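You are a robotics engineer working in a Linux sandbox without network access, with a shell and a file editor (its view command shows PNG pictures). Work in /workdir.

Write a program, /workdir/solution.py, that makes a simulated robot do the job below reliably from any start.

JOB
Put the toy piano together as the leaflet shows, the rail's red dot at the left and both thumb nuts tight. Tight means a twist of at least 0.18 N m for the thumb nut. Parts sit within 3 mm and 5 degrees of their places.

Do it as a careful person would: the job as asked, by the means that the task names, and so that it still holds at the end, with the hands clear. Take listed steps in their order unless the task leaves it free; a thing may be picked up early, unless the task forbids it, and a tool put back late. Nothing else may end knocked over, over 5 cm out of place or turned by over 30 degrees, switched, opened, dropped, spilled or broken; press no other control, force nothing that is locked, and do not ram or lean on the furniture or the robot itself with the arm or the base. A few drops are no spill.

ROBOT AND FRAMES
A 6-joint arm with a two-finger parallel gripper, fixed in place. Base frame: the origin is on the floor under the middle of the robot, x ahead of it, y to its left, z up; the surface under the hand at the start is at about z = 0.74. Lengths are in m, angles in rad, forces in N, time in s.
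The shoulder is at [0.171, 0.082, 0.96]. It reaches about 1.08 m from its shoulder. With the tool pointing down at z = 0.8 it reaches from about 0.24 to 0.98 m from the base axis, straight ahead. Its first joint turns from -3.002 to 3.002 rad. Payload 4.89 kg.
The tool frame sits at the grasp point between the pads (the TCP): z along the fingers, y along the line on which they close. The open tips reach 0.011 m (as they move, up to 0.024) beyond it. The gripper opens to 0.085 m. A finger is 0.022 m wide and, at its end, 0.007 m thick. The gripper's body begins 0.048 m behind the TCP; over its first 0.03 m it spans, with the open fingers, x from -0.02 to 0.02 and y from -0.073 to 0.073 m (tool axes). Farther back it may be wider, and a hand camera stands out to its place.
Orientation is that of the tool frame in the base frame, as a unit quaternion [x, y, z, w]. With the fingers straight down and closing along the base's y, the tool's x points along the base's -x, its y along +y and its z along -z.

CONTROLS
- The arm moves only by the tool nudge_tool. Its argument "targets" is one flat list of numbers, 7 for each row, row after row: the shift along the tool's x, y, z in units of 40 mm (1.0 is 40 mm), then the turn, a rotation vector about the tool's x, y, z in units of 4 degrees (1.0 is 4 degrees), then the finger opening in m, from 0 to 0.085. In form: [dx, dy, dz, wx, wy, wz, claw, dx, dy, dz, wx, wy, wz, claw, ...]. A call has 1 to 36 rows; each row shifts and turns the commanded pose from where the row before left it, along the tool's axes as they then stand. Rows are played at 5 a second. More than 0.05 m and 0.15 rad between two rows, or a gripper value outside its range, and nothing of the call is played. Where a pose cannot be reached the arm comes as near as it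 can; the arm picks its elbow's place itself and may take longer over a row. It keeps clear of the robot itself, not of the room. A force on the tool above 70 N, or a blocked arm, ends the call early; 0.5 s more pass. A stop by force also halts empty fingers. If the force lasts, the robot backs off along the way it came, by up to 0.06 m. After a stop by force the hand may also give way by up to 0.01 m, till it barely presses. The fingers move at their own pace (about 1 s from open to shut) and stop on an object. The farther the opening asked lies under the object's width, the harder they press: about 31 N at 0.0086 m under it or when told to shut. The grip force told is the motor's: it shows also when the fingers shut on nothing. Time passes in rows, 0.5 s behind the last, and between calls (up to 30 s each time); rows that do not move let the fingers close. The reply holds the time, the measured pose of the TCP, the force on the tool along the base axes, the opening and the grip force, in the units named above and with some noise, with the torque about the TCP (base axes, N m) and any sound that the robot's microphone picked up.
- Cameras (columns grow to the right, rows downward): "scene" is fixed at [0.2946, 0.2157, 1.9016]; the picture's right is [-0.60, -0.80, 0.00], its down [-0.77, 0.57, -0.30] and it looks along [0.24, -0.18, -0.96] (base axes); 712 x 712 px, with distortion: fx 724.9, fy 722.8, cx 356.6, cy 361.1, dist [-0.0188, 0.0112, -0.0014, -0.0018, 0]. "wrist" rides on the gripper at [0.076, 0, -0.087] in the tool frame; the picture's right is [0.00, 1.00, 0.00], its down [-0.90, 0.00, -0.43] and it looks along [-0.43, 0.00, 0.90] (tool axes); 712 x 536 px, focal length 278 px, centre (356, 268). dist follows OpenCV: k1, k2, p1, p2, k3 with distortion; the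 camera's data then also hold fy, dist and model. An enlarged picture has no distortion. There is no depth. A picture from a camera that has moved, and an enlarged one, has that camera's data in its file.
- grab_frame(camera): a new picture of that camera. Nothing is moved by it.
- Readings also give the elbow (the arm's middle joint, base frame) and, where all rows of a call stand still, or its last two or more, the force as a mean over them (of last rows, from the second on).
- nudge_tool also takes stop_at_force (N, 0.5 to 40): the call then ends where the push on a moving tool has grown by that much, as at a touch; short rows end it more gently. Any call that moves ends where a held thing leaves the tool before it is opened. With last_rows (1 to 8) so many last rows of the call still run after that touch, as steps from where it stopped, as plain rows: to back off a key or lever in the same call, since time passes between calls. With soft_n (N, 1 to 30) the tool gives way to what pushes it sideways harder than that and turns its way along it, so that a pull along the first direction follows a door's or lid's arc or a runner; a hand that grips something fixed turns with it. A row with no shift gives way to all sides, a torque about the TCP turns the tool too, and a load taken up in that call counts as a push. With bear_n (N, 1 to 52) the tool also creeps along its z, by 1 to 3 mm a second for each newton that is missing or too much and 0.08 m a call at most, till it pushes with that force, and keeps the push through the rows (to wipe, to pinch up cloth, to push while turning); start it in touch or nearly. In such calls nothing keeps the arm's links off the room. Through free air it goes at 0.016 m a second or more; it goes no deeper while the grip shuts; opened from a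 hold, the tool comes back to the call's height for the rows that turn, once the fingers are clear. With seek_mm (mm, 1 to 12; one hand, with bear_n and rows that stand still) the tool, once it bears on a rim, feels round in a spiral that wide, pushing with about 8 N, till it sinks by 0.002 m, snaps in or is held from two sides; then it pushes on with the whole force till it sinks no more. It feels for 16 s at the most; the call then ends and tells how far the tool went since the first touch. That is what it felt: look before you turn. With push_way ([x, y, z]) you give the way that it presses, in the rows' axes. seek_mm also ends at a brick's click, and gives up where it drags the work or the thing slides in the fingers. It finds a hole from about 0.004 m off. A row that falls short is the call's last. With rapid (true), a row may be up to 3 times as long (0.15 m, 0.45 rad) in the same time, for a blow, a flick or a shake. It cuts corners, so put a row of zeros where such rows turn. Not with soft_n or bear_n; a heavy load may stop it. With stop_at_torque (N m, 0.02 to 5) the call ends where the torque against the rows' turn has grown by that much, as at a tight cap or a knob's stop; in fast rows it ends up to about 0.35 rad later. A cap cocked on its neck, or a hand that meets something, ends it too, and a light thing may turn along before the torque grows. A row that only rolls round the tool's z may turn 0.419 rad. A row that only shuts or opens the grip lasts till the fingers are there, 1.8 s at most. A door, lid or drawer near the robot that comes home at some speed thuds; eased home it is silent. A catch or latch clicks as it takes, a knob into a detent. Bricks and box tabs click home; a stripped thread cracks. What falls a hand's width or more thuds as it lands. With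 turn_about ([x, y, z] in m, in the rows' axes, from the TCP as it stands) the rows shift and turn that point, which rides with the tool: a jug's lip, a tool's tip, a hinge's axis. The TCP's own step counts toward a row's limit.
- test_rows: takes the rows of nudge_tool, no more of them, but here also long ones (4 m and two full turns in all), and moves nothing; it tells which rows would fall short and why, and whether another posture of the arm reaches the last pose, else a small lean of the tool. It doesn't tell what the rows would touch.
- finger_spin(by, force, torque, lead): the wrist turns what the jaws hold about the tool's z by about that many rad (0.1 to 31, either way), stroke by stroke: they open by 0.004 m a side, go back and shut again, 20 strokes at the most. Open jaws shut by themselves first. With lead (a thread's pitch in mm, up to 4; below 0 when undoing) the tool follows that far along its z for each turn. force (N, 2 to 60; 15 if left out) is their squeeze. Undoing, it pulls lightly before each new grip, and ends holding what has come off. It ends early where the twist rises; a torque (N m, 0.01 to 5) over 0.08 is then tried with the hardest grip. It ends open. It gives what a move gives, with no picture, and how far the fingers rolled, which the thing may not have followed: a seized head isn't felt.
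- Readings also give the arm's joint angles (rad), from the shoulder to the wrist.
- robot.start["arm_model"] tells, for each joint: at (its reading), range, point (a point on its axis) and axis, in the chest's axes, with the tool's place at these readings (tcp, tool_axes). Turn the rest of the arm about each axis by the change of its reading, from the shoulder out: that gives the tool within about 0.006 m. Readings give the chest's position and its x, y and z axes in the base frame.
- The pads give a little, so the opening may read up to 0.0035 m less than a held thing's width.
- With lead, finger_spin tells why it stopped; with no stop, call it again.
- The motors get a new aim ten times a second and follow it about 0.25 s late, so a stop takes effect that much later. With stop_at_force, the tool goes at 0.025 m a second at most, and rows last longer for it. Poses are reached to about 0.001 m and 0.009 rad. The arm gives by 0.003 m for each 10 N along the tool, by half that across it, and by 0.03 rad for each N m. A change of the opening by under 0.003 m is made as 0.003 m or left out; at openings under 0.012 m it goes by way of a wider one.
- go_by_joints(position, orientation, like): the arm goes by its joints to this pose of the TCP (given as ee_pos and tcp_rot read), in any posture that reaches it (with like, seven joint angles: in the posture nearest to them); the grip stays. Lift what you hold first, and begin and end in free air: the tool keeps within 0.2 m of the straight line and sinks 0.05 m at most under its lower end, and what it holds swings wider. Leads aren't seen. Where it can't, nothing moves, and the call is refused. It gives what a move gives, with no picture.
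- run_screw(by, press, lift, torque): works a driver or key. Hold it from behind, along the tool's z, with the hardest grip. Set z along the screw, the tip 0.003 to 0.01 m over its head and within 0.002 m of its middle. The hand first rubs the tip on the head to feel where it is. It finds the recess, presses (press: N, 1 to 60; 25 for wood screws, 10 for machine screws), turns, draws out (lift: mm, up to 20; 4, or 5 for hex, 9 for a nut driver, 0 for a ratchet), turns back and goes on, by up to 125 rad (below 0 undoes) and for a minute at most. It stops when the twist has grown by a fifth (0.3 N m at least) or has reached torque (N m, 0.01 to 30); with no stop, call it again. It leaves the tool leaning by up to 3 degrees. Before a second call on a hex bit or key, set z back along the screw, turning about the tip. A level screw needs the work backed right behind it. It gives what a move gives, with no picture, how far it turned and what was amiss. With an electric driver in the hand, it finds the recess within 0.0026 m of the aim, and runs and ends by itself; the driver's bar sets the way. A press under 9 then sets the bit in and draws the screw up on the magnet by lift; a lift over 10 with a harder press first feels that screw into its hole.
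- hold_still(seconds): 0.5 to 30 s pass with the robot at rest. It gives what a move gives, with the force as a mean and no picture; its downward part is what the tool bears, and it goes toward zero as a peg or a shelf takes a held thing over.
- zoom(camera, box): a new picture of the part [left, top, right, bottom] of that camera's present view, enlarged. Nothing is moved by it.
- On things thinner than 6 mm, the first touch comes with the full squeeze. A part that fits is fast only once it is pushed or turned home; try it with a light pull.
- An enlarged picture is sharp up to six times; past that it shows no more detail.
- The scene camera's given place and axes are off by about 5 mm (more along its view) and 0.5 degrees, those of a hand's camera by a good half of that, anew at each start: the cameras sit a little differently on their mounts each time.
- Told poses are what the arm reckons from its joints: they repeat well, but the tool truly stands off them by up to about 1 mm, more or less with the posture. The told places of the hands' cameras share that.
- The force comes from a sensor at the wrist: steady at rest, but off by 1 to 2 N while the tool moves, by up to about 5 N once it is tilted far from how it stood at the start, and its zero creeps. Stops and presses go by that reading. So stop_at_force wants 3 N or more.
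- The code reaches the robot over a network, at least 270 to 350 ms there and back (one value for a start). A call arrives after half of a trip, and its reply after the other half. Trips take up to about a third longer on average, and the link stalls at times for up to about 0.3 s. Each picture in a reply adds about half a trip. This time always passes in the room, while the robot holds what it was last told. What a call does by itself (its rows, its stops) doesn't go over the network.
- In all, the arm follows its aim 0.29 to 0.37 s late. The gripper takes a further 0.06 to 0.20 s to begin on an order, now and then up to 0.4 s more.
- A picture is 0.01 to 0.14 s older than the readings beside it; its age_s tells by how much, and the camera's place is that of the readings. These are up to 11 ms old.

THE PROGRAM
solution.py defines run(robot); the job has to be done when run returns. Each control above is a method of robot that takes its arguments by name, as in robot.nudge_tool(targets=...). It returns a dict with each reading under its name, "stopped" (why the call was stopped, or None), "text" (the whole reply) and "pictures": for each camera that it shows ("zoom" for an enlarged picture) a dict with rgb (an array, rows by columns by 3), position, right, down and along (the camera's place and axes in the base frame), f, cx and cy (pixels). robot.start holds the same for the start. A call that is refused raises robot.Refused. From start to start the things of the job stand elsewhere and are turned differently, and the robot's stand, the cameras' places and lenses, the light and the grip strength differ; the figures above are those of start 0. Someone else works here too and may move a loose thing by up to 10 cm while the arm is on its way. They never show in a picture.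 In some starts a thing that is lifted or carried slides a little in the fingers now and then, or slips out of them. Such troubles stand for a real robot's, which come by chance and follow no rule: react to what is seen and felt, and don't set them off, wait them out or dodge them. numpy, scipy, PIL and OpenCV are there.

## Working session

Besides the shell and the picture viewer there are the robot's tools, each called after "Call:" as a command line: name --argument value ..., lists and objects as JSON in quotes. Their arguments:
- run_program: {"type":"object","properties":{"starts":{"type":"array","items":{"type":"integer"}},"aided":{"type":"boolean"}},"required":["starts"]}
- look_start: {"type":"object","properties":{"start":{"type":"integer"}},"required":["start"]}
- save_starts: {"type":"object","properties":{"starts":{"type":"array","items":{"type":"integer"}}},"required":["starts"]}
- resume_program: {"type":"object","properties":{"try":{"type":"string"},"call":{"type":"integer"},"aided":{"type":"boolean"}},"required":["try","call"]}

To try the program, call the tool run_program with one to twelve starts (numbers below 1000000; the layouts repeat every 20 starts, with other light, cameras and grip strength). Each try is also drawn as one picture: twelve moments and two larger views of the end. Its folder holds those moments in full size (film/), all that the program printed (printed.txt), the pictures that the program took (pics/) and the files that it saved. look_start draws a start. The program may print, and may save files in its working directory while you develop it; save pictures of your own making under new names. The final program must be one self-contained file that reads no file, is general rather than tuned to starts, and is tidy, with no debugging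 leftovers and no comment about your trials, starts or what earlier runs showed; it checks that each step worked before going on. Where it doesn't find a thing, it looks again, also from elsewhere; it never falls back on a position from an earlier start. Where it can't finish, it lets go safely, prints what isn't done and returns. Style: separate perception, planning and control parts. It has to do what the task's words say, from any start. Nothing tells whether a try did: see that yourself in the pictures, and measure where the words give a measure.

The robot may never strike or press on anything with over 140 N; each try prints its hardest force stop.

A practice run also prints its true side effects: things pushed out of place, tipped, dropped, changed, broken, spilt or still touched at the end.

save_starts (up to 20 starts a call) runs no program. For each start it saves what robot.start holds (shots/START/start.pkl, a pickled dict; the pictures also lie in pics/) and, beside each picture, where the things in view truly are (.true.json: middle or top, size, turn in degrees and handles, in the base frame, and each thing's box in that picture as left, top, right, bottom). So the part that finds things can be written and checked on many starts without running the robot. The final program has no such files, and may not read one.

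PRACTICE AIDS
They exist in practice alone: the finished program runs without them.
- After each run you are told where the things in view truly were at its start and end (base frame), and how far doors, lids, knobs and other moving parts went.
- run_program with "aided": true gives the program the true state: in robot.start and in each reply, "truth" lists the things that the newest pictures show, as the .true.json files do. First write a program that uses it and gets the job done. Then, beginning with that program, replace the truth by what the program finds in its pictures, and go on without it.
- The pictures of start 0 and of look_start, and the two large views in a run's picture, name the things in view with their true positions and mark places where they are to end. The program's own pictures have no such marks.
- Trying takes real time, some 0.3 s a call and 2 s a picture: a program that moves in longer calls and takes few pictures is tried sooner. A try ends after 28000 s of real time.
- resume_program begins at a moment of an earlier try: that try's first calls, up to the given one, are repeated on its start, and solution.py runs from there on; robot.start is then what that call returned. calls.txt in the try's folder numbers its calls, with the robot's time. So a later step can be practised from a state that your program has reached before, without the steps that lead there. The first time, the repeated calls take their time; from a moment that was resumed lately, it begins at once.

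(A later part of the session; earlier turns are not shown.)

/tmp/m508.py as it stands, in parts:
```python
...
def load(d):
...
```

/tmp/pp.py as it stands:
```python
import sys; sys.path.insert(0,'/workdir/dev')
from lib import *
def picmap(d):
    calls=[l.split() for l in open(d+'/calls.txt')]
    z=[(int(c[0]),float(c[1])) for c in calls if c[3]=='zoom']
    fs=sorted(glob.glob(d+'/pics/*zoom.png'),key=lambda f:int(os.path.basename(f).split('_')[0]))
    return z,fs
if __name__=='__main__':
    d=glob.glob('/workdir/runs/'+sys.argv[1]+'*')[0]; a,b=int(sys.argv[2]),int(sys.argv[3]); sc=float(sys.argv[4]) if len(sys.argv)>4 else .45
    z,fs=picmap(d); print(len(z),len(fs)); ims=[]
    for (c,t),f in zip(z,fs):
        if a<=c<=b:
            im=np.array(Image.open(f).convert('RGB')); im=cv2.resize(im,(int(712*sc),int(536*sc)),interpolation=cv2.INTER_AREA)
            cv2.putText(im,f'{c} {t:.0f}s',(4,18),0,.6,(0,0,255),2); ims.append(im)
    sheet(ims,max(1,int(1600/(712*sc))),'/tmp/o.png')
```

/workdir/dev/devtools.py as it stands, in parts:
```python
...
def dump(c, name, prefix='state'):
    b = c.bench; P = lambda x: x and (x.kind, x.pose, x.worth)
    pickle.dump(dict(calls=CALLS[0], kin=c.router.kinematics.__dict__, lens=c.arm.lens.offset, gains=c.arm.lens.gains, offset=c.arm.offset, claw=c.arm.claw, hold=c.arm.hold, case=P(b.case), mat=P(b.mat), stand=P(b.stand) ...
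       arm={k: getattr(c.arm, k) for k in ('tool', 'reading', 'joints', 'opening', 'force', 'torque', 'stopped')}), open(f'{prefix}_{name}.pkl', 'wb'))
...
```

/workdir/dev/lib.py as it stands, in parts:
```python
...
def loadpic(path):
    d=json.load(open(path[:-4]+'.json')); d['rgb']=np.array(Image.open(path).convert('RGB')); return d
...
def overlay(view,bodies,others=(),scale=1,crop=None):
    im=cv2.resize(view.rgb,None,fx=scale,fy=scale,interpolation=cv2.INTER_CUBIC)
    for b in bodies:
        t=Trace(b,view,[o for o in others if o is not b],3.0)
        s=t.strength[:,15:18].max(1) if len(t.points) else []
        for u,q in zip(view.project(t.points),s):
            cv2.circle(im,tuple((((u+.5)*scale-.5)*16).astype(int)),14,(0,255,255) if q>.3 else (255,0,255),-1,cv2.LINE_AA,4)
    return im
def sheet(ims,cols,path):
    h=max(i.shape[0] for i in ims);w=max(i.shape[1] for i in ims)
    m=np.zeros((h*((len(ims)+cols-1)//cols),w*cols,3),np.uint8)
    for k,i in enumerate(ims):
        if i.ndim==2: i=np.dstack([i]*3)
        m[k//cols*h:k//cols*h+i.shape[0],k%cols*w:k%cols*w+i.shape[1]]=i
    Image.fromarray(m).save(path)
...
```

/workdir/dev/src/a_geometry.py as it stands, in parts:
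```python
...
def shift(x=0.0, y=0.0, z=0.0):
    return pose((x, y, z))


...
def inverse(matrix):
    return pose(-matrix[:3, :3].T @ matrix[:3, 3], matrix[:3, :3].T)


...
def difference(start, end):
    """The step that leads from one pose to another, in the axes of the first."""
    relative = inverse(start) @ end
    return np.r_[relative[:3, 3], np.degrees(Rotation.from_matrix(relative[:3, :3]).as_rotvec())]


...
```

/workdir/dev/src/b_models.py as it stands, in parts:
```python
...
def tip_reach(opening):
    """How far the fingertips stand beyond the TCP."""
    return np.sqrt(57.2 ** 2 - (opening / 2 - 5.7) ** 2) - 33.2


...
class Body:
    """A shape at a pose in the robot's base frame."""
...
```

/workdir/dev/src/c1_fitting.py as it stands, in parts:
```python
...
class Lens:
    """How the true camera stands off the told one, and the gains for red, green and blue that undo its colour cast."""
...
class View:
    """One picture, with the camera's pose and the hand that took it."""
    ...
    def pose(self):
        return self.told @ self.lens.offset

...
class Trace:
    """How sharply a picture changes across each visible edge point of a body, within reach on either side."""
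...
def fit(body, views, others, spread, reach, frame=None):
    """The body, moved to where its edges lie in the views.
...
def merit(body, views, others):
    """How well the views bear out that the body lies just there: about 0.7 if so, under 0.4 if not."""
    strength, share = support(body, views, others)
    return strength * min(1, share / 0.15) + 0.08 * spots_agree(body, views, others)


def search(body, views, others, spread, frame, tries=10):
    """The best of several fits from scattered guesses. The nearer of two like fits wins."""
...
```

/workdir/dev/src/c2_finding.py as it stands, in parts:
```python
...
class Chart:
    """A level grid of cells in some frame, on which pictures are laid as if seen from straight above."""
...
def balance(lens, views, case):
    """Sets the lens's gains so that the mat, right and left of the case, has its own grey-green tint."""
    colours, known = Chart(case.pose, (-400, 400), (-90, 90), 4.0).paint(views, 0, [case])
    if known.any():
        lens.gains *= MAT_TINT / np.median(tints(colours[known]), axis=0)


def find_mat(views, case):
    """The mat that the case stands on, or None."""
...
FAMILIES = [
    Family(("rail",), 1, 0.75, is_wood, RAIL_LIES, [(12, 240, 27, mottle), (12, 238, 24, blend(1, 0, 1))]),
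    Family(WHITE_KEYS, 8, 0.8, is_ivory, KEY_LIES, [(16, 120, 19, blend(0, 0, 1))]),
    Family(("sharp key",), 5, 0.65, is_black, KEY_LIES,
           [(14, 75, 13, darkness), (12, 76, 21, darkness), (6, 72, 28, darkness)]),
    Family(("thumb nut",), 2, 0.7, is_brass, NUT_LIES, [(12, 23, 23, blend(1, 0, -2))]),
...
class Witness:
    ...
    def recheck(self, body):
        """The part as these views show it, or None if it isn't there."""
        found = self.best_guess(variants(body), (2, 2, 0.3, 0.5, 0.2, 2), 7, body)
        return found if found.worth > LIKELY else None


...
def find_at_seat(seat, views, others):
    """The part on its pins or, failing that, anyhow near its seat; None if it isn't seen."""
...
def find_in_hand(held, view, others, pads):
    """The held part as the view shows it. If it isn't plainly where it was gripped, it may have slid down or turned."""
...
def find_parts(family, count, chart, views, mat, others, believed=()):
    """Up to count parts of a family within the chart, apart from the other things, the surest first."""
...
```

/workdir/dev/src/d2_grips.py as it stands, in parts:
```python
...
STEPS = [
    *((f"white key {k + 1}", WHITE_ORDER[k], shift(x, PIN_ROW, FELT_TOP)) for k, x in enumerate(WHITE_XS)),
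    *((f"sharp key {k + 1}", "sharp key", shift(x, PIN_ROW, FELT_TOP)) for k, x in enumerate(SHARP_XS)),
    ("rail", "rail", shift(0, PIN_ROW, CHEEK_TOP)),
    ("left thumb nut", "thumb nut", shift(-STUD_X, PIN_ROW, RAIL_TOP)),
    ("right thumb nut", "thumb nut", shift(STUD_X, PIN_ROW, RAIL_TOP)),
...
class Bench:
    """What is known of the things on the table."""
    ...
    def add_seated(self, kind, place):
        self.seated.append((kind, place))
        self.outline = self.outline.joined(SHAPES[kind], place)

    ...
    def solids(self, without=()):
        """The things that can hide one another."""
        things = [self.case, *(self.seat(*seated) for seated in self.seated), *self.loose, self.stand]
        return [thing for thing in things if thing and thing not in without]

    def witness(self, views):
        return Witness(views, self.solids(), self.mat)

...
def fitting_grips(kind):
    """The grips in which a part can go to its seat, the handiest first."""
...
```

View /tmp/o2.png

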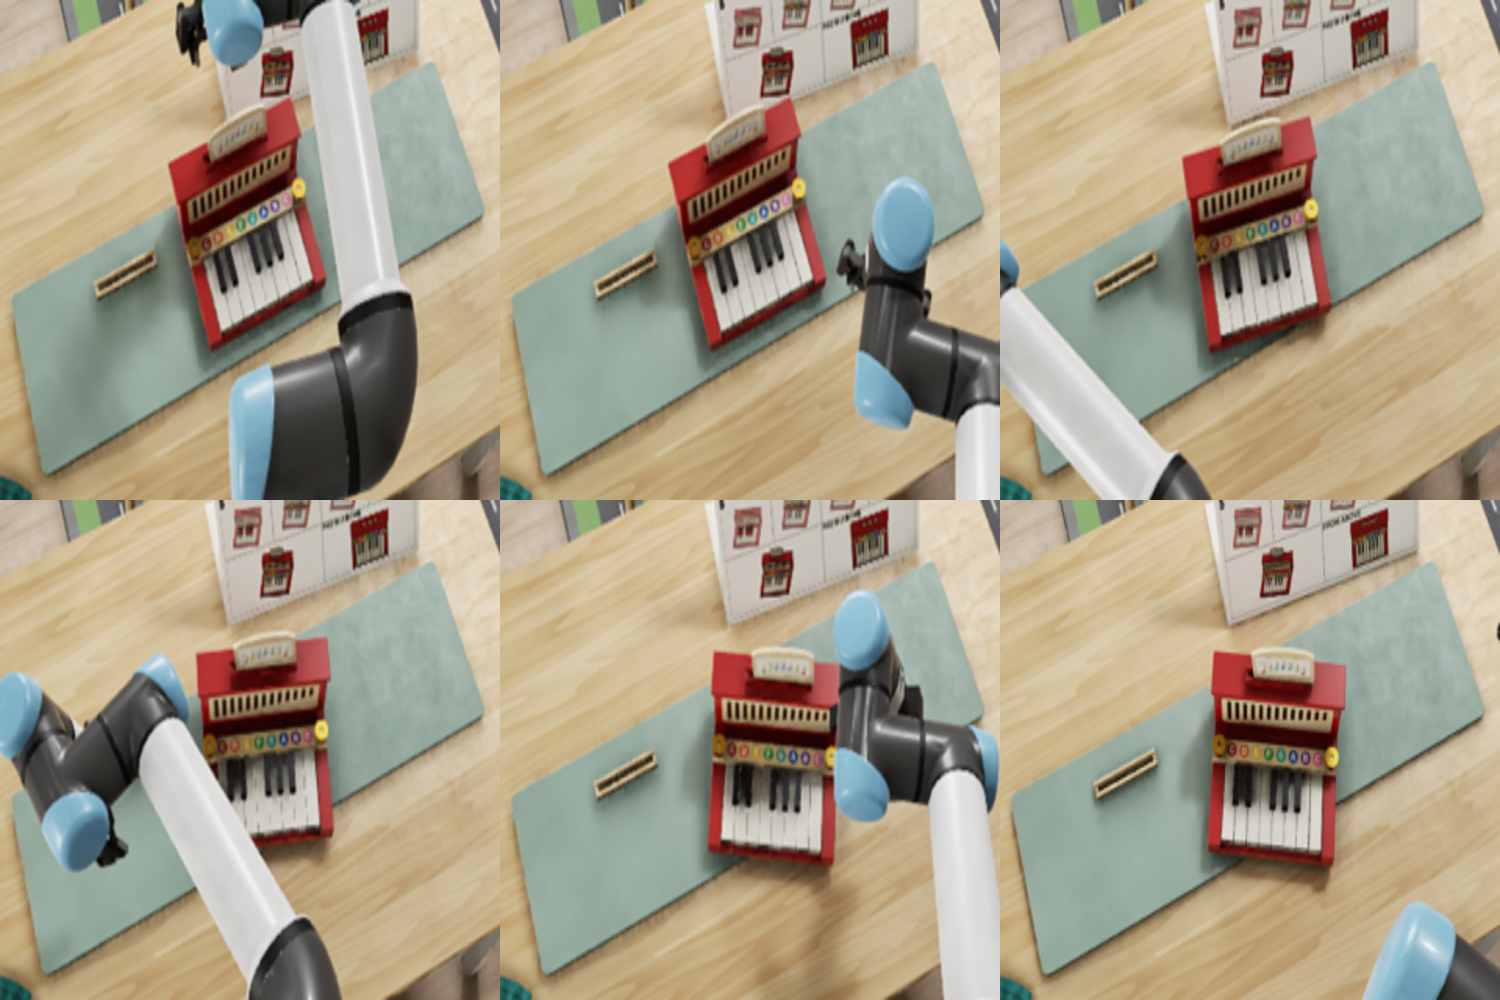

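```bash
cd /workdir; sed -n 1500,1790p solution.py
```

```text
                (2, (-11, -108, 0), (11, -66, 16.8)), (2, (-5.5, -66, 0), (5.5, 0, 16.8))]
    if kind == "sharp key":
        return [(0, (-5.4, -63, 0), (5.4, -15, 27.8)), (1, (-5.4, -63.4, 0), (5.4, 11.9, 16.8))]
    if kind == "rail":
        return [(axis, (-118, -12.9, 0), (118, 12.9, 13.8)) for axis in (1, 2)]
    if kind == "thumb nut":
        return [(0, (-12.6, -3.5, 4.5), (12.6, 3.5, 15.5))]
    return [(1, (-55, -3, 5), (55, 3, 70)), (2, (-15, -3, 0), (15, 3, 76.1))]


def stances(kind):
    """The part's axes that may point up when it is set down, the most useful first."""
    return [Z, Y] if kind in WHITE_KEYS else [Z, Y, -Y] if kind == "thumb nut" else [Z, X, -X]


def alike(body):
    """The body in each pose in which it is just the same."""
    angles = range(0, 360, 30) if body.kind == "thumb nut" else [0]
    return [Body(body.kind, body.pose @ turn(Z, angle)) for angle in angles]


def turning_grips(kind, ups):
    """Grips that keep the pads off the ground whichever of the part's directions in ups points up, the best first."""
    shape, ranked = SHAPES[kind], []
    for axis, low, high in pinches(kind):
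        closing, low, high = np.eye(3)[axis], np.array(low), np.array(high)
        if np.abs(ups @ closing).max() > 0.35:
            continue

        def spread_over(margin, spacing):
            counts = np.minimum(30, (high - low + 2 * margin) / spacing).astype(int) + 1
            lines = [np.linspace(a - margin, b + margin, count) for a, b, count in zip(low, high, counts)]
            lines[axis] = [(low[axis] + high[axis]) / 2]
            return box(*lines)

        face, width = spread_over(0, 1.0), (high - low)[axis]
        area = np.prod(high - low) / width
        for angle in range(0, 360, 9):
            approach = carry(turn(closing, angle), np.roll(closing, 1))
            steepness, aside = (ups @ -approach).min(), np.cross(closing, approach)
            if steepness < 0.57:
                continue
            tips = spread_over(6, 0.7)
            dip = 11 * np.abs(ups @ aside) + (width / 2 + 7) * np.abs(ups @ closing)
            tips = tips[(tips @ ups.T - dip > (shape.corners @ ups.T).min(axis=0) + 2).all(axis=1)]
            behind, beside = ((tips @ way)[:, None] - face @ way for way in (approach, aside))
            covered = (behind > 0) & (behind < 30) & (np.abs(beside) < 11)
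            share, count = covered.mean(axis=1), np.maximum(covered.sum(axis=1), 1)
            off_middle = np.linalg.norm(covered @ face / count[:, None] - shape.middle, axis=1)
            off_pad = np.abs((beside * covered).sum(axis=1)) / count
            score = np.minimum(share * area, 160) / 160 + steepness - off_middle / 150 - off_pad / 100
            score[share * area < min(30, area / 16)] = -np.inf
            sections = np.floor((tips - shape.middle)[:, (high - low).argmax()] / 5 + 0.5)
            for section in np.unique(sections[np.isfinite(score)]):
                best = np.where(sections == section, score, -np.inf).argmax()
                ranked += [(score[best], Grip.at(tips[best], side * closing, approach, width)) for side in (1, -1)]
    return [grip for _, grip in sorted(ranked, key=operator.itemgetter(0), reverse=True)]


def rough_grips(body, yaws):
    """Grips from above that span some section of a part as it lies, square to one of the headings, the best first."""
    ranked = []
    for yaw, lean in itertools.product(yaws, (0, 15, -15, 30, -30, 45, -45)):
        frame = pose(body.middle) @ turn(Z, yaw) @ turn(Y, lean)
        points = carry(inverse(frame) @ body.pose, body.shape.points)
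        for x, depth in itertools.product(np.linspace(-1, 1, 25) * body.shape.radius, (18, 13, 10, 8, 6)):
            section = points[np.abs(points[:, 0] - x) < 11]
            if len(section) < 10 or np.ptp(section[:, 0]) < min(12, 0.6 * np.ptp(points[:, 0])):
                continue
            tip, left, right = section[:, 2].max() - depth, section[:, 1].min(), section[:, 1].max()
            if right - left - 1 < np.ptp(section[section[:, 2] > tip + 2.5, 1]) < FULL_OPENING - 8:
                for side in (1, -1):
                    grip = Grip.at(np.array([x, (left + right) / 2, tip]), side * Y, -Z, right - left)
                    ranked.append((abs(x) / body.shape.radius + abs(lean) / 50 + grip.width / 60 - depth / 12,
                                   Grip(inverse(body.pose) @ frame @ grip.tool, grip.width, rough=True)))
    return [grip for _, grip in sorted(ranked, key=operator.itemgetter(0))]


class Plan:
    """How to take a part, and where to put it down if it can't go straight to its seat."""

    def __init__(self, body, grip, tool, opening):
        self.body, self.grip, self.tool, self.opening, self.spot = body, grip, tool, opening, None


class Drag:
    """Where to set the shut fingertips on a part, and the level shift that slides it into the open."""

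    def __init__(self, tool, way):
        self.tool, self.way = tool, way


class Planner:
    """Chooses grips and places that are within reach and leave the hand room."""

    STAND_OFF, GREATEST_DROP = 55.0, 13.5
    PATIENCE = 15.0  # seconds of computing for each way of taking a part

    def __init__(self, router, bench):
        self.router, self.bench = router, bench
        self.final_grips, self.misses = [], []

    def approach(self, body, grip, obstacles, roll=0, spare=2.0):
        """The widest way for the hand to come to the grip or leave it, leaning sideways by roll, or None."""
        tips = shift(z=tip_reach(grip.width) - 3)
        tool = body.pose @ grip.tool @ tips @ turn(X, roll) @ inverse(tips)
        way = [tool @ shift(z=-back) for back in (0, 10, 25, self.STAND_OFF)]
        if tool[2, 2] > -0.5 or self.router.room(tool, grip.width, obstacles, enough=spare) < min(spare, 0.6 * spare):
            return None
        if any(np.abs(difference(tool, miss)).max() < 3 for miss in self.misses):
            return None
        if not all(self.router.reaches(place, obstacles) for place in way[::3]):
            return None
        for margin in (9, 6, 4):
            opening = min(FULL_OPENING, grip.width + 2 * margin)
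            if all(self.router.room(place, opening, [body, *obstacles], enough=spare) >= spare for place in way):
                return Plan(body, grip, tool, opening)
        return None

    def can_seat(self, seat, grip):
        """Whether the hand can bring a part down over its seat in that grip, low enough, and open there."""
        bench, way = self.bench, INSERTIONS[seat.kind]
        obstacles = bench.obstacles(without=bench.strays + [part for part in bench.loose if part.kind == seat.kind])
        tool = seat.pose @ turn(X, way.lean) @ grip.tool
        lowest = max(self.GREATEST_DROP * ("key" in seat.kind), way.goal)
        ways = [(lowest, 5)] + [(lowest + height, 0) for height in range(0, 40, 6)]
        return (all(self.router.reaches(raised(tool, height), obstacles) for height in (0, 45))
                and all(self.router.room(raised(tool, height), grip.width + wider, obstacles, enough=1) > 0.7
                        for height, wider in ways))

    def straight_to(self, seat, part, obstacles, rolls):
        """A plan that takes the part to its seat in one grip, or None."""
        for grip, roll in itertools.product(self.final_grips * (part.kind == seat.kind), rolls):
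            bodies = [body for body in alike(part) if abs((body.pose @ grip.tool)[2, 1]) < 0.3]
            plan = first(self.approach(body, grip, obstacles, roll) for body in self.handiest(bodies, grip))
            if plan:
                return plan
        return None

    def handiest(self, bodies, grip):
        """The poses in the order of how plainly the camera sees the part, and how little the wrist has to turn."""
        def awkwardness(body):
            tool = body.pose @ grip.tool
            eye, outward = carry(tool @ shift(z=-self.STAND_OFF), CAMERA_MOUNT[:3, 3]), unit(tool[:3, 3] * (1, 1, 0))
            hidden = np.any([other.hides(eye, carry(body.pose, body.shape.points[::8]), 0)
                             for other in self.bench.solids() if other.kind != body.kind], axis=0).mean()
            return 8 * hidden + 4 * abs(tool[2, 1]) + tool[:3, 0] @ outward / 4

        return sorted(bodies, key=awkwardness)

    def by_way_of_table(self, seat, part, obstacles, rolls):
        """A plan that sets the part down in the open, upright or nearer to upright, or None."""
        for up in stances(part.kind):
            deadline = time.process_time() + self.PATIENCE
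            for body in sorted(alike(part), key=lambda body: abs(body.pose[2, 0]))[:6]:
                if up[2] == 0 and body.pose[2, :3] @ up > 0.7:
                    continue
                for grip, roll in itertools.product(turning_grips(body.kind, np.array([body.pose[2, :3], up])), rolls):
                    plan = time.process_time() < deadline and self.approach(body, grip, obstacles, roll)
                    if plan:
                        plan.spot = self.free_spot(seat, body, grip, up, obstacles)
                        if plan.spot:
                            return plan
        return None

    def free_spot(self, seat, body, grip, up, obstacles):
        """The part standing on the bare table before the mat, where that grip can leave it, or None."""
        mat = self.bench.mat
        level = pose(axes=Rotation.align_vectors([Z], [body.pose[:3, :3] @ up])[0].as_matrix() @ body.pose[:3, :3])
        places = carry(mat.pose, box(range(-330, 331, 55), (-190, -240), [-MAT_THICKNESS]))
        standing = [thing for thing in obstacles if thing.kind != "table"]
        middle, deadline = (body.middle + 2 * self.bench.case.middle) / 3, time.process_time() + self.PATIENCE
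        for place in sorted(places, key=lambda place: np.linalg.norm(place - middle)):
            for angle in (0, 45, -45, 90, -90, 135, -135, 180):
                spot = Body(body.kind, pose(place) @ turn(Z, angle) @ level @ pose(-body.shape.middle))
                spot.pose = raised(spot.pose, place[2] - spot.corners[:, 2].min())
                if (time.process_time() < deadline and clearance(spot, standing, 30) >= 30
                        and self.approach(Body(spot.kind, raised(spot.pose, 6 * grip.rough)), grip, obstacles)
                        and self.leads_on(seat, spot, obstacles)):
                    return spot
        return None

    def leads_on(self, seat, spot, obstacles):
        """Whether a part that stands at the spot could be taken on from there, to its seat or to be turned further."""
        up = spot.pose[2, :3]
        if seat is None or seat.kind != spot.kind or np.abs(up).max() < 0.97:
            return True
        if up[2] > 0.97:
            return self.straight_to(seat, spot, obstacles, [0]) is not None
        return self.by_way_of_table(seat, spot, obstacles, [0]) is not None

    def resting_place(self, body, grip):
        """Where a part that is held in that grip can be left, or None."""
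        if body.kind == "music rest" and self.bench.stand:
            return Body(body.kind, self.bench.stand.pose)
        up = max(np.vstack([np.eye(3), -np.eye(3)]), key=lambda axis: body.pose[2, :3] @ axis)
        return self.free_spot(None, body, grip, up, self.bench.obstacles())

    def roughly(self, seat, part, obstacles, spare):
        """A plan that only gets an awkwardly lying part out onto the bare table, or None."""
        deadline, up = time.process_time() + 3 * self.PATIENCE, part.pose[2, :3]
        if part.kind == "thumb nut":
            yaws, ups = heading(self.bench.case.pose[:3, 0]) + np.arange(0, 180, 30), [up]
        else:
            yaws = heading(long_axis(part)) + np.array([0, 90])
            ups = [unit(up * (np.arange(3) != (part.shape.high - part.shape.low).argmax()) + 1e-3), up]
        for grip in rough_grips(part, yaws):
            plan = time.process_time() < deadline and self.approach(part, grip, obstacles, spare=spare)
            if plan:
                plan.spot = first(self.free_spot(seat, part, grip, way, obstacles) for way in ups)
                if plan.spot:
                    return plan
        return None

    def dragging(self, part, obstacles, wanted):
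        """A drag that leaves the part at least the room wanted on all sides, and more than it has, or None."""
        standing = [thing for thing in obstacles if thing.kind not in ("table", "mat")]
        top, deepest = np.r_[part.middle[:2], part.corners[:, 2].max()], min(0, clearance(part, obstacles, 1)) - 1.2

        def room_after(way, things):
            return clearance(Body(part.kind, pose(way) @ part.pose), things, 25)

        ways = [length * turn(Z, angle)[:3, 0] for length in (20, 35, 55, 80) for angle in range(0, 360, 20)]
        wanted = max(wanted, room_after(0, standing) + 4)
        for way in sorted(ways, key=lambda way: np.linalg.norm(way) / 12 - room_after(way, standing)):
            path = np.linspace(0, way, 8)
            if room_after(way, standing) < wanted or min(room_after(at, obstacles) for at in path) < deepest:
                continue
            for lean, ahead, facing in itertools.product((0, 15, 30), (0, 4, 8), range(0, 360, 45)):
                tips = hanging(top + ahead * unit(way), heading(long_axis(part)) + facing, lean)
                tool = raised(tips, 11 * np.sin(np.radians(lean))) @ shift(z=-tip_reach(0))
                places = [pose(at) @ tool for at in path] + [raised(tool, height) for height in (15, 35)]
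                if (all(self.router.room(place, 0, obstacles, enough=2) >= 2 for place in places)
                        and all(self.router.reaches(place, obstacles) for place in places[7:])):
                    return Drag(tool, way)
        return None

    def ways_out(self, seat, part):
        """Ways to bring a part into the open, the plainest first: a part to move and its plan or drag, or None."""
        obstacles = self.bench.obstacles(without=[part])
        yield part, self.roughly(seat, part, obstacles, 2.0)
        yield part, self.dragging(part, obstacles, 16)
        for other in sorted(self.bench.loose, key=lambda other: gap(part, other, 45)):
            if other is not part and other.kind != "music rest" and gap(part, other, 45) < 45:
                around = self.bench.obstacles(without=[other])
                yield other, (self.by_way_of_table(None, other, around, [0, 9, -9])
                              or self.roughly(None, other, around, 2.0) or self.dragging(other, around, 16))
        yield part, self.roughly(seat, part, obstacles, 0.3) or self.dragging(part, obstacles, 0)
        for graze in (1, 2.5, 4):
            yield part, self.roughly(seat, part, obstacles, -graze)

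    def wanted_parts(self, seat):
        """What lies on the piano goes first. A key that isn't upright may be another than it seems."""
        loose = sorted(self.bench.loose,
                       key=lambda part: np.linalg.norm(part.middle - seat.middle) + 150 * doubtful(part))
        return (self.bench.strays or [part for part in loose if part.kind == seat.kind]
                or [part for part in loose if part.kind in family_of(seat.kind).kinds and part.pose[2, 2] < 0.7])

    def next_move(self, seat):
        """The loose part to move next for a seat and the plan or the drag for it, or None."""
        self.final_grips = [grip for grip in fitting_grips(seat.kind) if self.can_seat(seat, grip)]
        parts = [self.uppermost(part) for part in self.wanted_parts(seat)]
        for rolls, way, part in itertools.product(([0], [9, -9]), (self.straight_to, self.by_way_of_table), parts):
            plan = way(seat, part, self.bench.obstacles(without=[part]), rolls)
            if plan:
                return part, plan
        return first(move for part in parts for move in self.ways_out(seat, part) if move[1])

    def uppermost(self, part):
        """The part or, if others lie on it, the one on top."""
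        above = [other for other in self.bench.loose if other.middle[2] > part.middle[2]
                 and gap(Body(part.kind, raised(part.pose, 8)), other, 0) < -3]
        return self.uppermost(above[0]) if above else part


# =============================================================================
# Control: the arm, the fingers and the hand's camera.
# =============================================================================

class Setback(Exception):
    """A step didn't go as planned."""


class Arm:
    """Plays poses as rows of nudge_tool and keeps the latest readings."""

    ROW_SHIFT, ROW_TURN, ROW_ROLL, CALL_ROWS = 46.0, 8.0, 22.0, 36

    def __init__(self, robot):
        self.robot = robot
        self.claw, self.hold, self.lens, self.offset = FULL_OPENING, None, Lens(), np.eye(4)
```

```bash
cd /workdir; sed -n 1790,1882p solution.py
```

```text
        self.claw, self.hold, self.lens, self.offset = FULL_OPENING, None, Lens(), np.eye(4)
        self.read(robot.start)

    def call(self, control, **arguments):
        try:
            return getattr(self.robot, control)(**arguments)
        except self.robot.Refused as refusal:
            raise Setback(f"{control} was refused: {refusal}") from refusal

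    def read(self, reply):
        self.reading = pose(1000 * np.array(reply["ee_pos"]), Rotation.from_quat(reply["tcp_rot"]).as_matrix())
        self.tool, self.lead = self.reading @ self.offset, np.eye(4)
        self.joints = np.array(reply["joint angles"])
        self.opening = 1000 * reply["grip_width"]
        self.force, self.torque = np.array(reply["force"]), np.array(reply["torque"])
        self.stopped = reply["stopped"]
        if self.hold is not None and self.opening < self.hold:
            self.hold = None
            raise Setback("the part slipped out of the fingers")

    @property
    def aim(self):
        """The pose that the next row starts from. The arm lands with some scatter, so half a miss is made up for."""
        return self.tool @ self.lead

    def play(self, poses, claws=None, **options):
        """One row for each pose. Tells whether the tool got to the last one, neither stopped nor falling short."""
        claws = [self.claw] * len(poses) if claws is None else claws
        rows = [np.r_[difference(a, b) / (40, 40, 40, 4, 4, 4), claw / 1000]
                for a, b, claw in zip([self.aim] + poses, poses, claws)]
        self.claw = claws[-1]
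        for start in range(0, len(rows), self.CALL_ROWS):
            targets = np.ravel(rows[start:start + self.CALL_ROWS]).tolist()
            self.read(self.call("nudge_tool", targets=targets, **options))
            miss = difference(self.tool, poses[start:start + self.CALL_ROWS][-1])
            if self.stopped or np.abs(miss).max() > 6:
                return False
        self.lead = step(miss / 2 * (np.abs(miss).max() < 1.5))
        return True

    def paced(self, start, leg, pace):
        """Rows along a leg that speed up and slow down, at up to pace times the longest row."""
        poses = [start] + leg
        steps = np.array([difference(a, b) for a, b in zip(poses, leg)])
        effort = np.maximum(np.linalg.norm(steps[:, :3], axis=1) / self.ROW_SHIFT,
                            np.linalg.norm(steps[:, 3:], axis=1) / self.ROW_TURN) / pace
        done = np.r_[0, np.cumsum(effort + 1e-9)]
        if done[-1] < 1e-3:
            return []
        for count in itertools.count(1):
            speeds = np.minimum(1, 0.35 * np.minimum(np.arange(count) + 1, count - np.arange(count)))
            if speeds.sum() >= done[-1]:
                break
        places = np.interp(np.cumsum(speeds) / speeds.sum() * done[-1], done, np.arange(len(done)))
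        indices = np.minimum(places.astype(int), len(leg) - 1)
        return [poses[k] @ step((place - k) * steps[k]) for k, place in zip(indices, places)]

    def travel(self, legs, pace=1.0, claw=None):
        """Follows the legs; the fingers go to claw once the first leg is behind."""
        rows, claws, start = [], [], self.tool
        for leg in legs:
            rows += self.paced(start, leg, pace)
            claws += [self.claw if claw is None or leg is legs[0] else claw] * (len(rows) - len(claws))
            start = leg[-1]
        if claw is not None and abs(claw - self.claw) > 1:
            waits = max(0, 5 - claws.count(claw))
            rows, claws = rows + [start] * waits, claws + [claw] * waits
        return self.play(rows, claws) if rows else True

    def move(self, target, pace=1.0):
        return self.travel([between(self.tool, target, 8)], pace)

    def settle(self, target, tolerance, points=((0, 0, 0),), tries=3):
        """Corrects the pose until the points, given in the tool's axes, are within tolerance of their level places."""
        for _ in range(tries):
            errors = (carry(self.tool, points) - carry(target, points)) * (1, 1, 0.5)
            if np.linalg.norm(errors, axis=1).max() < tolerance or not self.play([target]):
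                return

    def feel(self, target, force, stride):
        """Goes straight to the target in short rows. Tells whether it got there without meeting that force."""
        size = difference(self.tool, target)
        count = int(max(np.linalg.norm(size[:3]) / stride, np.linalg.norm(size[3:]) / 2)) + 1
        return self.play(between(self.tool, target, count), stop_at_force=force)

    def grip(self, opening):
        self.hold = None
        self.play([self.aim], [np.clip(opening, 0, FULL_OPENING)])

    def grasp(self, width, rough=False):
        """Squeezes a thing of that width, or of any up to it. Tells whether the fingers stopped on it.

        Keeps in hold the opening under which the thing is gone.
```

```bash
cd /workdir/dev; cat > /tmp/r564.py <<'E'
import sys; sys.path.insert(0,'/tmp')
from pp import *
from m508 import load
import lib
lib.note=lambda *a:None
class Rec:
    def __init__(s,run):
        s.d=d=glob.glob('/workdir/runs/'+run+'*')[0]; z,fs=picmap(d); s.f={c:f for (c,t),f in zip(z,fs)}; s.calls=[c for c,t in z]
        p=f'/tmp/cal_{os.path.basename(d)}.pkl'
        if not os.path.exists(p):
            case,views=load(d); pickle.dump((case.pose,views[0].lens.offset),open(p,'wb'))
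        s.lens=Lens(); C,s.lens.offset=pickle.load(open(p,'rb')); s.case=Body('case',C)
        vs=[s.view(c) for c in s.calls[5:17]]; balance(s.lens,vs,s.case); s.mat=find_mat(vs,s.case)
    def view(s,c,opening=85.1): return View(loadpic(s.f[c]),opening,s.lens)
    def bench(s,n=16):
        b=Bench(); b.case=s.case; b.mat=s.mat
        for _,k,p in STEPS[:n]: b.add_seated(k,p)
        return b
if __name__=='__main__':
    r=Rec('043_start564'); b=r.bench()
    vs=[r.view(c) for c in (541,543,545)]
    piano=search(b.piano,vs,[],(2,2,.3,.02,.02,1),pose(b.piano.middle),3); print('piano',piano.worth,difference(b.case.pose,piano.pose)); b.case=Body('case',piano.pose)
    seat=b.seat(*STEPS[16][1:])
    for cs in ((547,549,551),(594,596,598)):
        f=find_at_seat(seat,[r.view(c) for c in cs],b.solids()); print(cs,f and (f.worth,difference(seat.pose,f.pose)))
    rest=Body('music rest',b.case.pose@shift(-240,50,0))
    vs=[r.view(c) for c in r.calls[5:17]]
    rest=find_parts(FAMILIES[4],1,Chart(b.case.pose,(-580,580),(-340,170),1.5),vs,b.mat,[b.case])[0]; print('in stand',rest.worth,difference(b.case.pose,rest.pose))
    v=r.view(513,24); s2=b.witness([v]).recheck(rest); print('recheck',s2.worth,difference(rest.pose,s2.pose))
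    ims=[]
    g=fitting_grips('music rest')
    for c in (520,529,536,578,583):
        v=r.view(c,6)
        grip=min(g,key=lambda g:np.abs(difference(seat.pose@g.tool,v.tool)[3:]).max())
        held=Body('music rest',v.tool@inverse(grip.tool))
        found=find_in_hand(held,v,b.solids(),v.tool@shift(z=tip_reach(6)-3))
        frame=pose(found.middle,b.case.pose[:3,:3])
        p=search(b.piano,[v],[found],(1.2,1.2,.3,.02,.02,.3),frame,2)
        print(c,'nominal in seat',difference(seat.pose,held.pose),'found',round(found.worth,2),difference(seat.pose,found.pose),'case',difference(frame,p.pose@inverse(b.case.pose)@frame))
        ims.append(overlay(v,[found,p],[found,p],2.5)[150:1150,600:1150])
    sheet(ims[:3],3,'/tmp/o.png')
E
time python3 /tmp/r564.py
```

```text
piano 0.6515309503359454 [-0.91 -0.5   0.15 -0.    0.   -0.17]
(547, 549, 551) (np.float64(0.7170347263808916), array([ 8.21, -0.1 ,  4.71,  0.07, -5.73,  0.3 ]))
(594, 596, 598) (np.float64(0.7252238243254023), array([ 5.49, -0.39,  4.49, -0.09, -5.13,  0.14]))
in stand 0.7893849517596212 [-239.55   50.39    0.62   -0.22    0.31    0.06]
recheck 0.6389007198156912 [ 0.93  0.25  0.04 -0.07 -0.01  0.17]
520 nominal in seat [-0.54 -0.56 27.67  0.15  0.16  0.44] found 0.78 [-5.31  0.   26.96  0.33  2.87  0.51] case [ 0.36  0.37  0.02  0.   -0.    0.04]
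529 nominal in seat [ 4.74 -0.15 15.99 -0.62 -2.5   0.02] found 0.78 [-2.35  0.76 14.9  -0.06  1.77 -0.06] case [ 0.55  0.46  0.03  0.   -0.    0.04]
536 nominal in seat [ 7.28 -0.04  4.83 -0.19 -4.17  0.18] found 0.79 [ 1.65  0.95  3.47  0.43 -0.63  0.15] case [ 0.5   0.5   0.03 -0.   -0.    0.02]
578 nominal in seat [-0.25  0.59 27.63  0.04 -0.11 -0.06] found 0.77 [-4.95  0.57 26.69 -0.22  3.41 -0.17] case [ 0.65  0.44  0.02  0.   -0.    0.06]
583 nominal in seat [ 5.19  0.31  5.92  0.35 -3.9  -0.12] found 0.78 [ 1.33  0.78  4.72  0.51 -0.81 -0.02] case [ 0.6   0.46  0.04 -0.   -0.    0.02]
real	0m45.596s
user	1m12.536s
sys	0m0.877s
```

View /tmp/o.png

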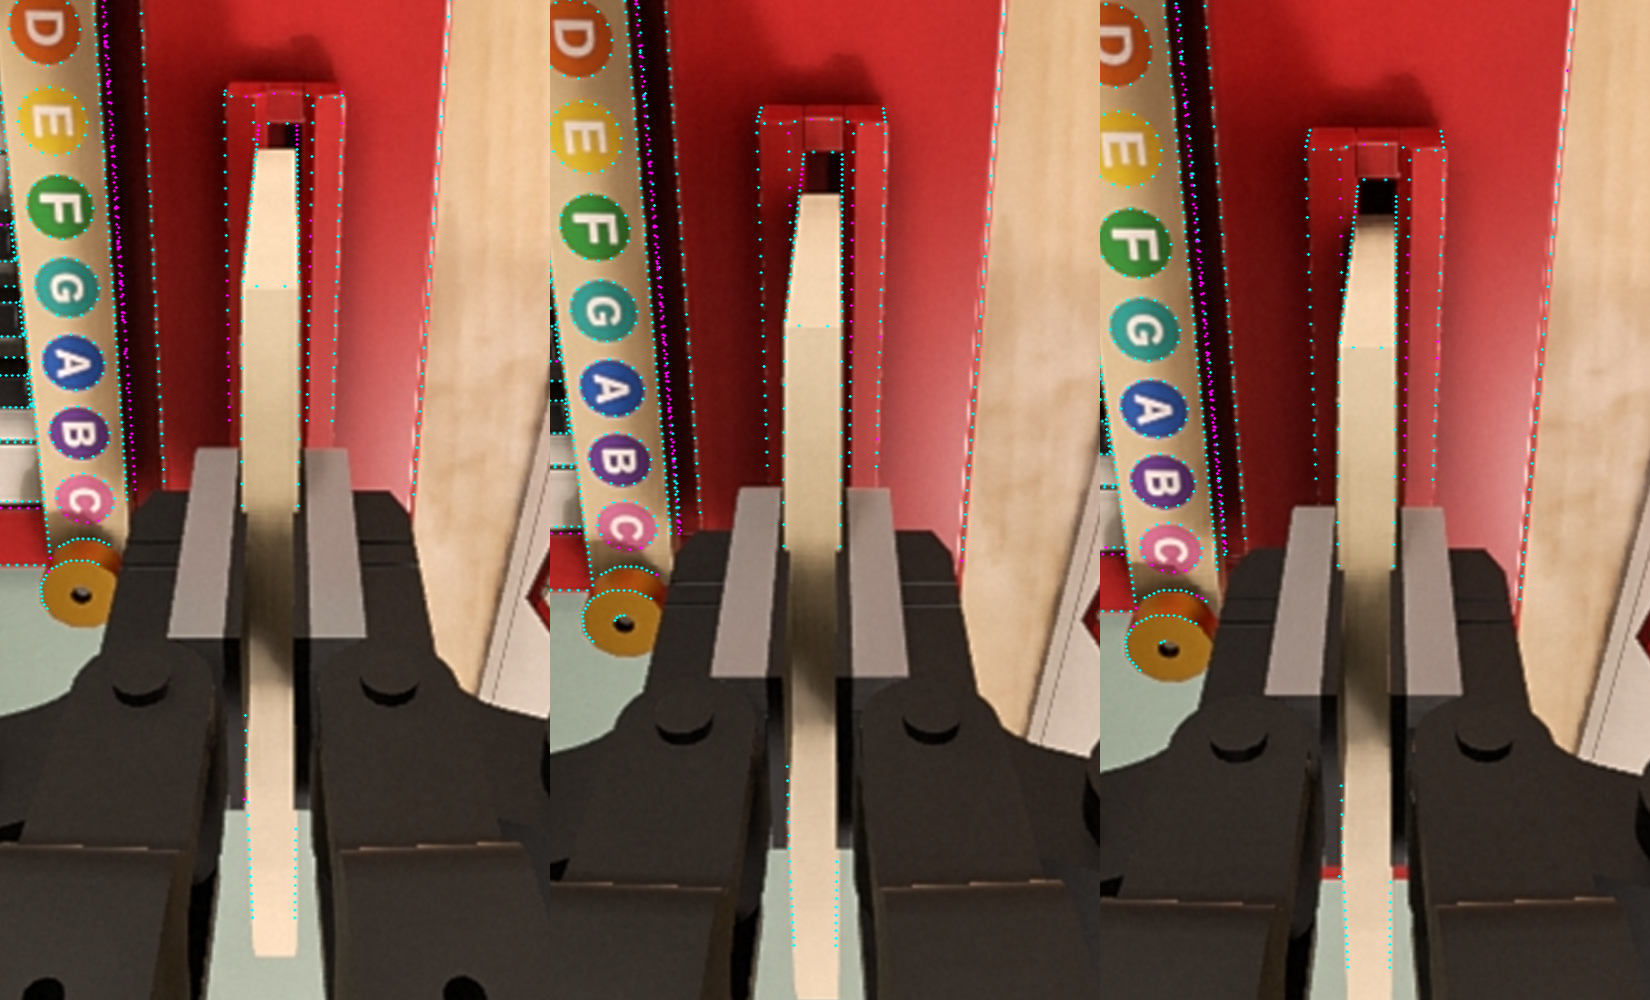

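```bash
cd /workdir/dev; cat > /tmp/r564b.py <<'E'
import sys; sys.path.insert(0,'/tmp')
from r564 import *
r=Rec('043_start564'); b=r.bench(); b.case=Body('case',b.case.pose@shift(-.5,-.1))
seat=b.seat(*STEPS[16][1:]); g=fitting_grips('music rest'); ims=[]
for c in (520,578):
    v=r.view(c,6)
    grip=min(g,key=lambda g:np.abs(difference(seat.pose@g.tool,v.tool)[3:]).max())
    held=Body('music rest',v.tool@inverse(grip.tool)); pads=v.tool@shift(z=tip_reach(6)-3)
    sp=np.array((1.5, 0.4, 1, 1, 2, 0.7))
    f0=fit(held,[v],b.solids(),.2*sp,3,pads)
    f1=search(held,[v],b.solids(),sp,pads,6)
    f2=find_in_hand(held,v,b.solids(),pads)
    for f in (held,f0,f1,f2):
        t=Trace(f,v,b.solids(),3.0); k=np.abs(f.shape.along[t.seen][:,1])>.9
        print(c,round(merit(f,[v],b.solids()),3),difference(held.pose,f.pose),len(t.points),np.c_[f.shape.points[t.seen][k][:,[0,2]],t.weights[k],t.strength[k,15:18].max(1)].round(2).tolist())
    ims.append(overlay(v,[f0],b.solids(),3)[200:1400,850:1250]); ims.append(overlay(v,[f2],b.solids(),3)[200:1400,850:1250])
sheet(ims,4,'/tmp/o.png')
E
time python3 /tmp/r564b.py
```

```text
520 0.527 [0. 0. 0. 0. 0. 0.] 103 [[-55.0, 62.2, 5.73, 0.08], [-55.0, 62.2, 5.73, 0.06], [-55.0, 0.0, 5.73, 0.95], [-55.0, 0.0, 5.73, 0.97]]
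520 0.545 [-0.18 -0.03 -0.05 -0.05  0.09  0.03] 103 [[-55.0, 62.2, 5.73, 0.15], [-55.0, 62.2, 5.73, 0.14], [-55.0, 0.0, 5.73, 0.95], [-55.0, 0.0, 5.73, 0.97]]
520 0.777 [-4.75  0.6  -0.72  0.19  2.71  0.07] 104 [[-55.0, 62.2, 5.79, 0.63], [-55.0, 62.2, 5.79, 0.57], [-55.0, 0.0, 5.79, 0.84], [-55.0, 0.0, 5.79, 0.94]]
520 0.777 [-4.75  0.6  -0.72  0.19  2.71  0.07] 104 [[-55.0, 62.2, 5.79, 0.63], [-55.0, 62.2, 5.79, 0.57], [-55.0, 0.0, 5.79, 0.84], [-55.0, 0.0, 5.79, 0.94]]
578 0.597 [0. 0. 0. 0. 0. 0.] 103 [[-55.0, 62.2, 5.73, 0.57], [-55.0, 62.2, 5.73, 0.53], [-55.0, 0.0, 5.73, 0.96], [-55.0, 0.0, 5.73, 0.95]]
578 0.62 [-0.21 -0.02 -0.07 -0.04  0.18  0.03] 104 [[-55.0, 62.2, 5.78, 0.63], [-55.0, 62.2, 5.78, 0.58], [-55.0, 0.0, 5.78, 0.96], [-55.0, 0.0, 5.78, 0.97]]
578 0.773 [-4.7  -0.02 -0.93 -0.26  3.52 -0.11] 105 [[-55.0, 62.2, 5.87, 0.67], [-55.0, 62.2, 5.87, 0.67], [-55.0, 0.0, 5.87, 0.92], [-55.0, 0.0, 5.87, 0.95]]
578 0.773 [-4.7  -0.02 -0.93 -0.26  3.52 -0.11] 105 [[-55.0, 62.2, 5.87, 0.67], [-55.0, 62.2, 5.87, 0.67], [-55.0, 0.0, 5.87, 0.92], [-55.0, 0.0, 5.87, 0.95]]
real	0m6.479s
user	0m11.277s
sys	0m0.116s
```

View /tmp/o.png

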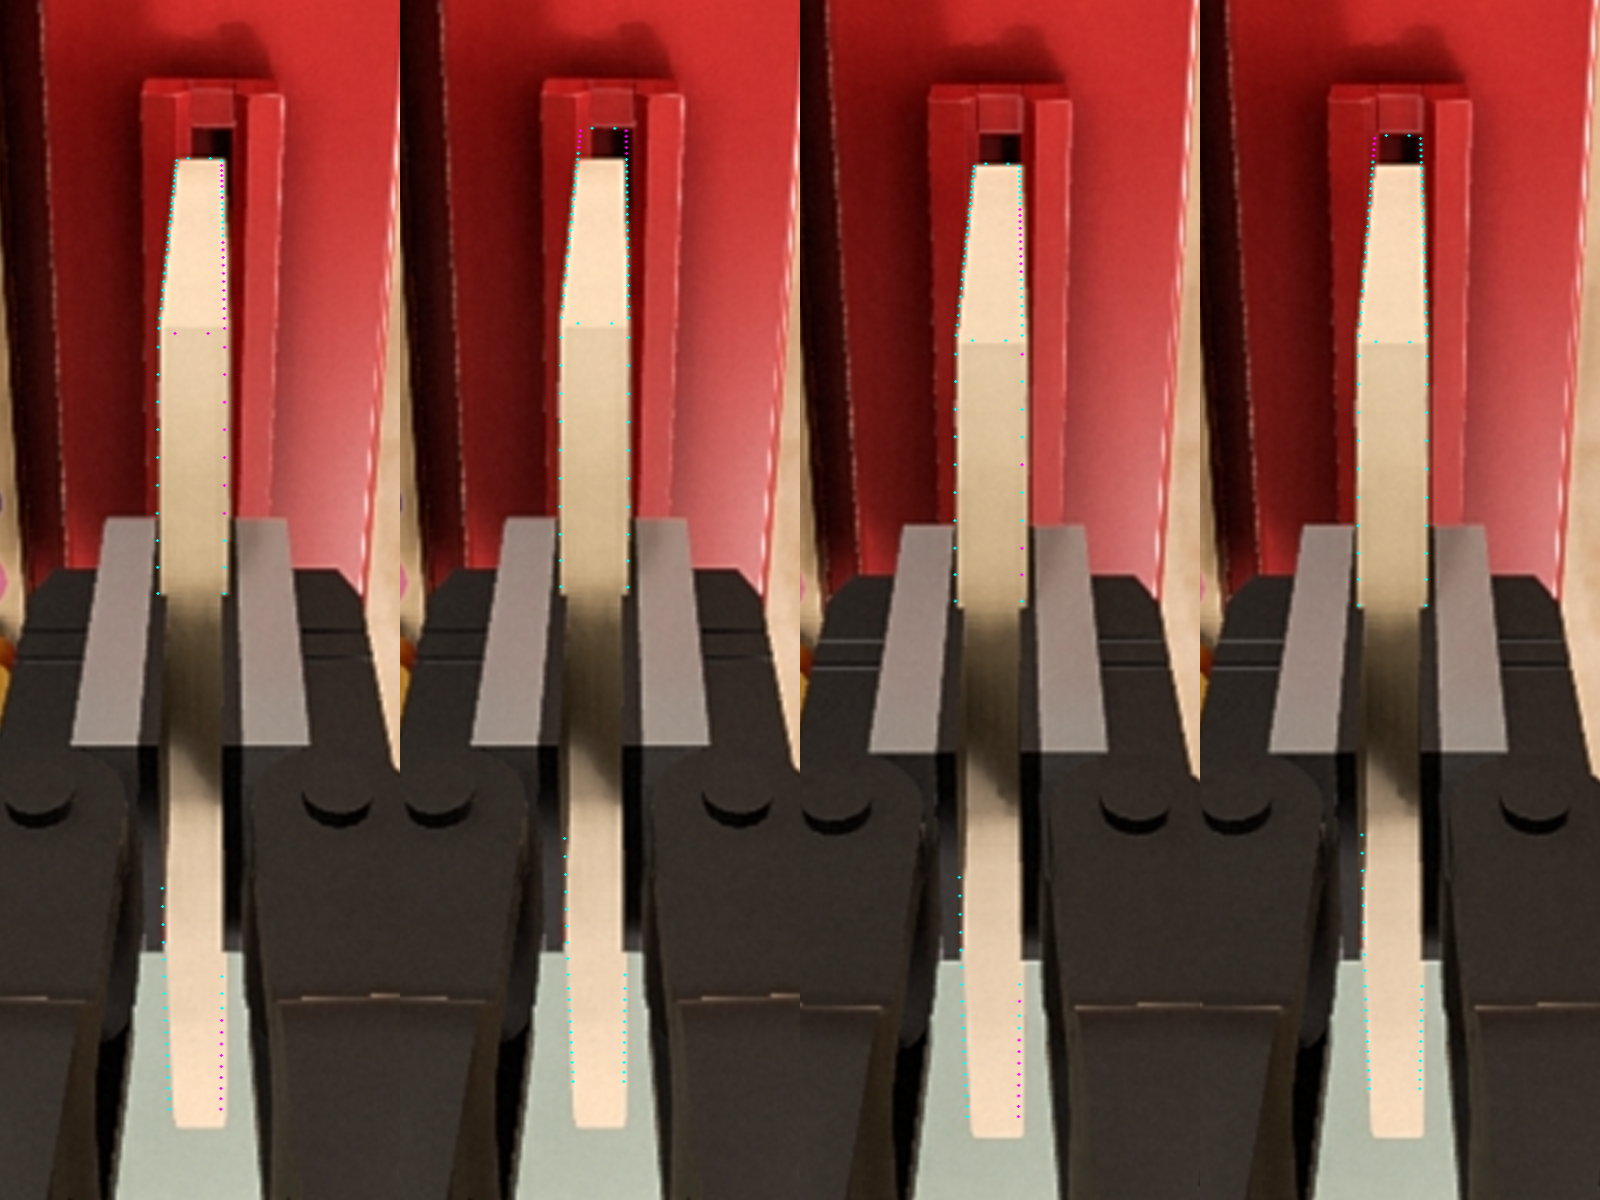

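```bash
cd /workdir/dev; python3 - <<'E'
import json,glob
for t in json.load(open(glob.glob('/workdir/shots/4/pics/*scene.true.json')[0]))['things']:
    if 'rest' in t['name']: print(t)
E
cat > /tmp/hset.py <<'E'
import os; os.environ['OMP_NUM_THREADS']='1'; os.environ['OPENBLAS_NUM_THREADS']='1'
import sys; sys.path.insert(0,'/tmp')
from r564 import *
from multiprocessing import Pool
cv2.setNumThreads(1)
def work(run):
    try: r=Rec(run)
    except Exception as e: print(run,e); return []
    b=r.bench(); seat=b.seat(*STEPS[16][1:]); out=[]
    for c in r.calls[60:]:
        d=json.load(open(r.f[c][:-4]+'.json')); d['rgb']=None; v=View(d,6,r.lens)
        for k,g in enumerate(fitting_grips('music rest')[:2]):
            e=difference(seat.pose,v.tool@inverse(g.tool))
            if abs(e[0])<14 and abs(e[1])<6 and -3<e[2]<33 and np.abs(e[3:]).max()<9: out.append((run,c,k,e))
    return out
if __name__=='__main__':
    runs=[os.path.basename(d) for d in sorted(glob.glob('/workdir/runs/0[34]*_start*')) if os.path.basename(d)[:3] in ('039','040','042','043') and '042_start508' not in d]
    with Pool(2) as p: R=sum(p.map(work,runs,1),[])
    pickle.dump(R,open('/tmp/hset.pkl','wb')); print(len(R))
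    import collections; print(collections.Counter(collections.Counter(x[0] for x in R).values()))
    print([(k,v) for k,v in collections.Counter(x[0] for x in R).items() if v>2])
E
time python3 /tmp/hset.py
```

```text
{'name': 'music rest', 'centre': [0.738, -0.356, 0.787], 'size': [0.11, 0.006, 0.076], 'yaw': -135.0, 'tilt': 0, 'foot_top_z': [0.749, 0.825], 'box': [171, 227, 237, 251]}
105
Counter({2: 43, 5: 2, 3: 1, 6: 1})
[('039_start446', 3), ('039_start455', 5), ('042_start501', 5), ('043_start564', 6)]
real	0m43.787s
user	1m17.620s
sys	0m2.234s
```

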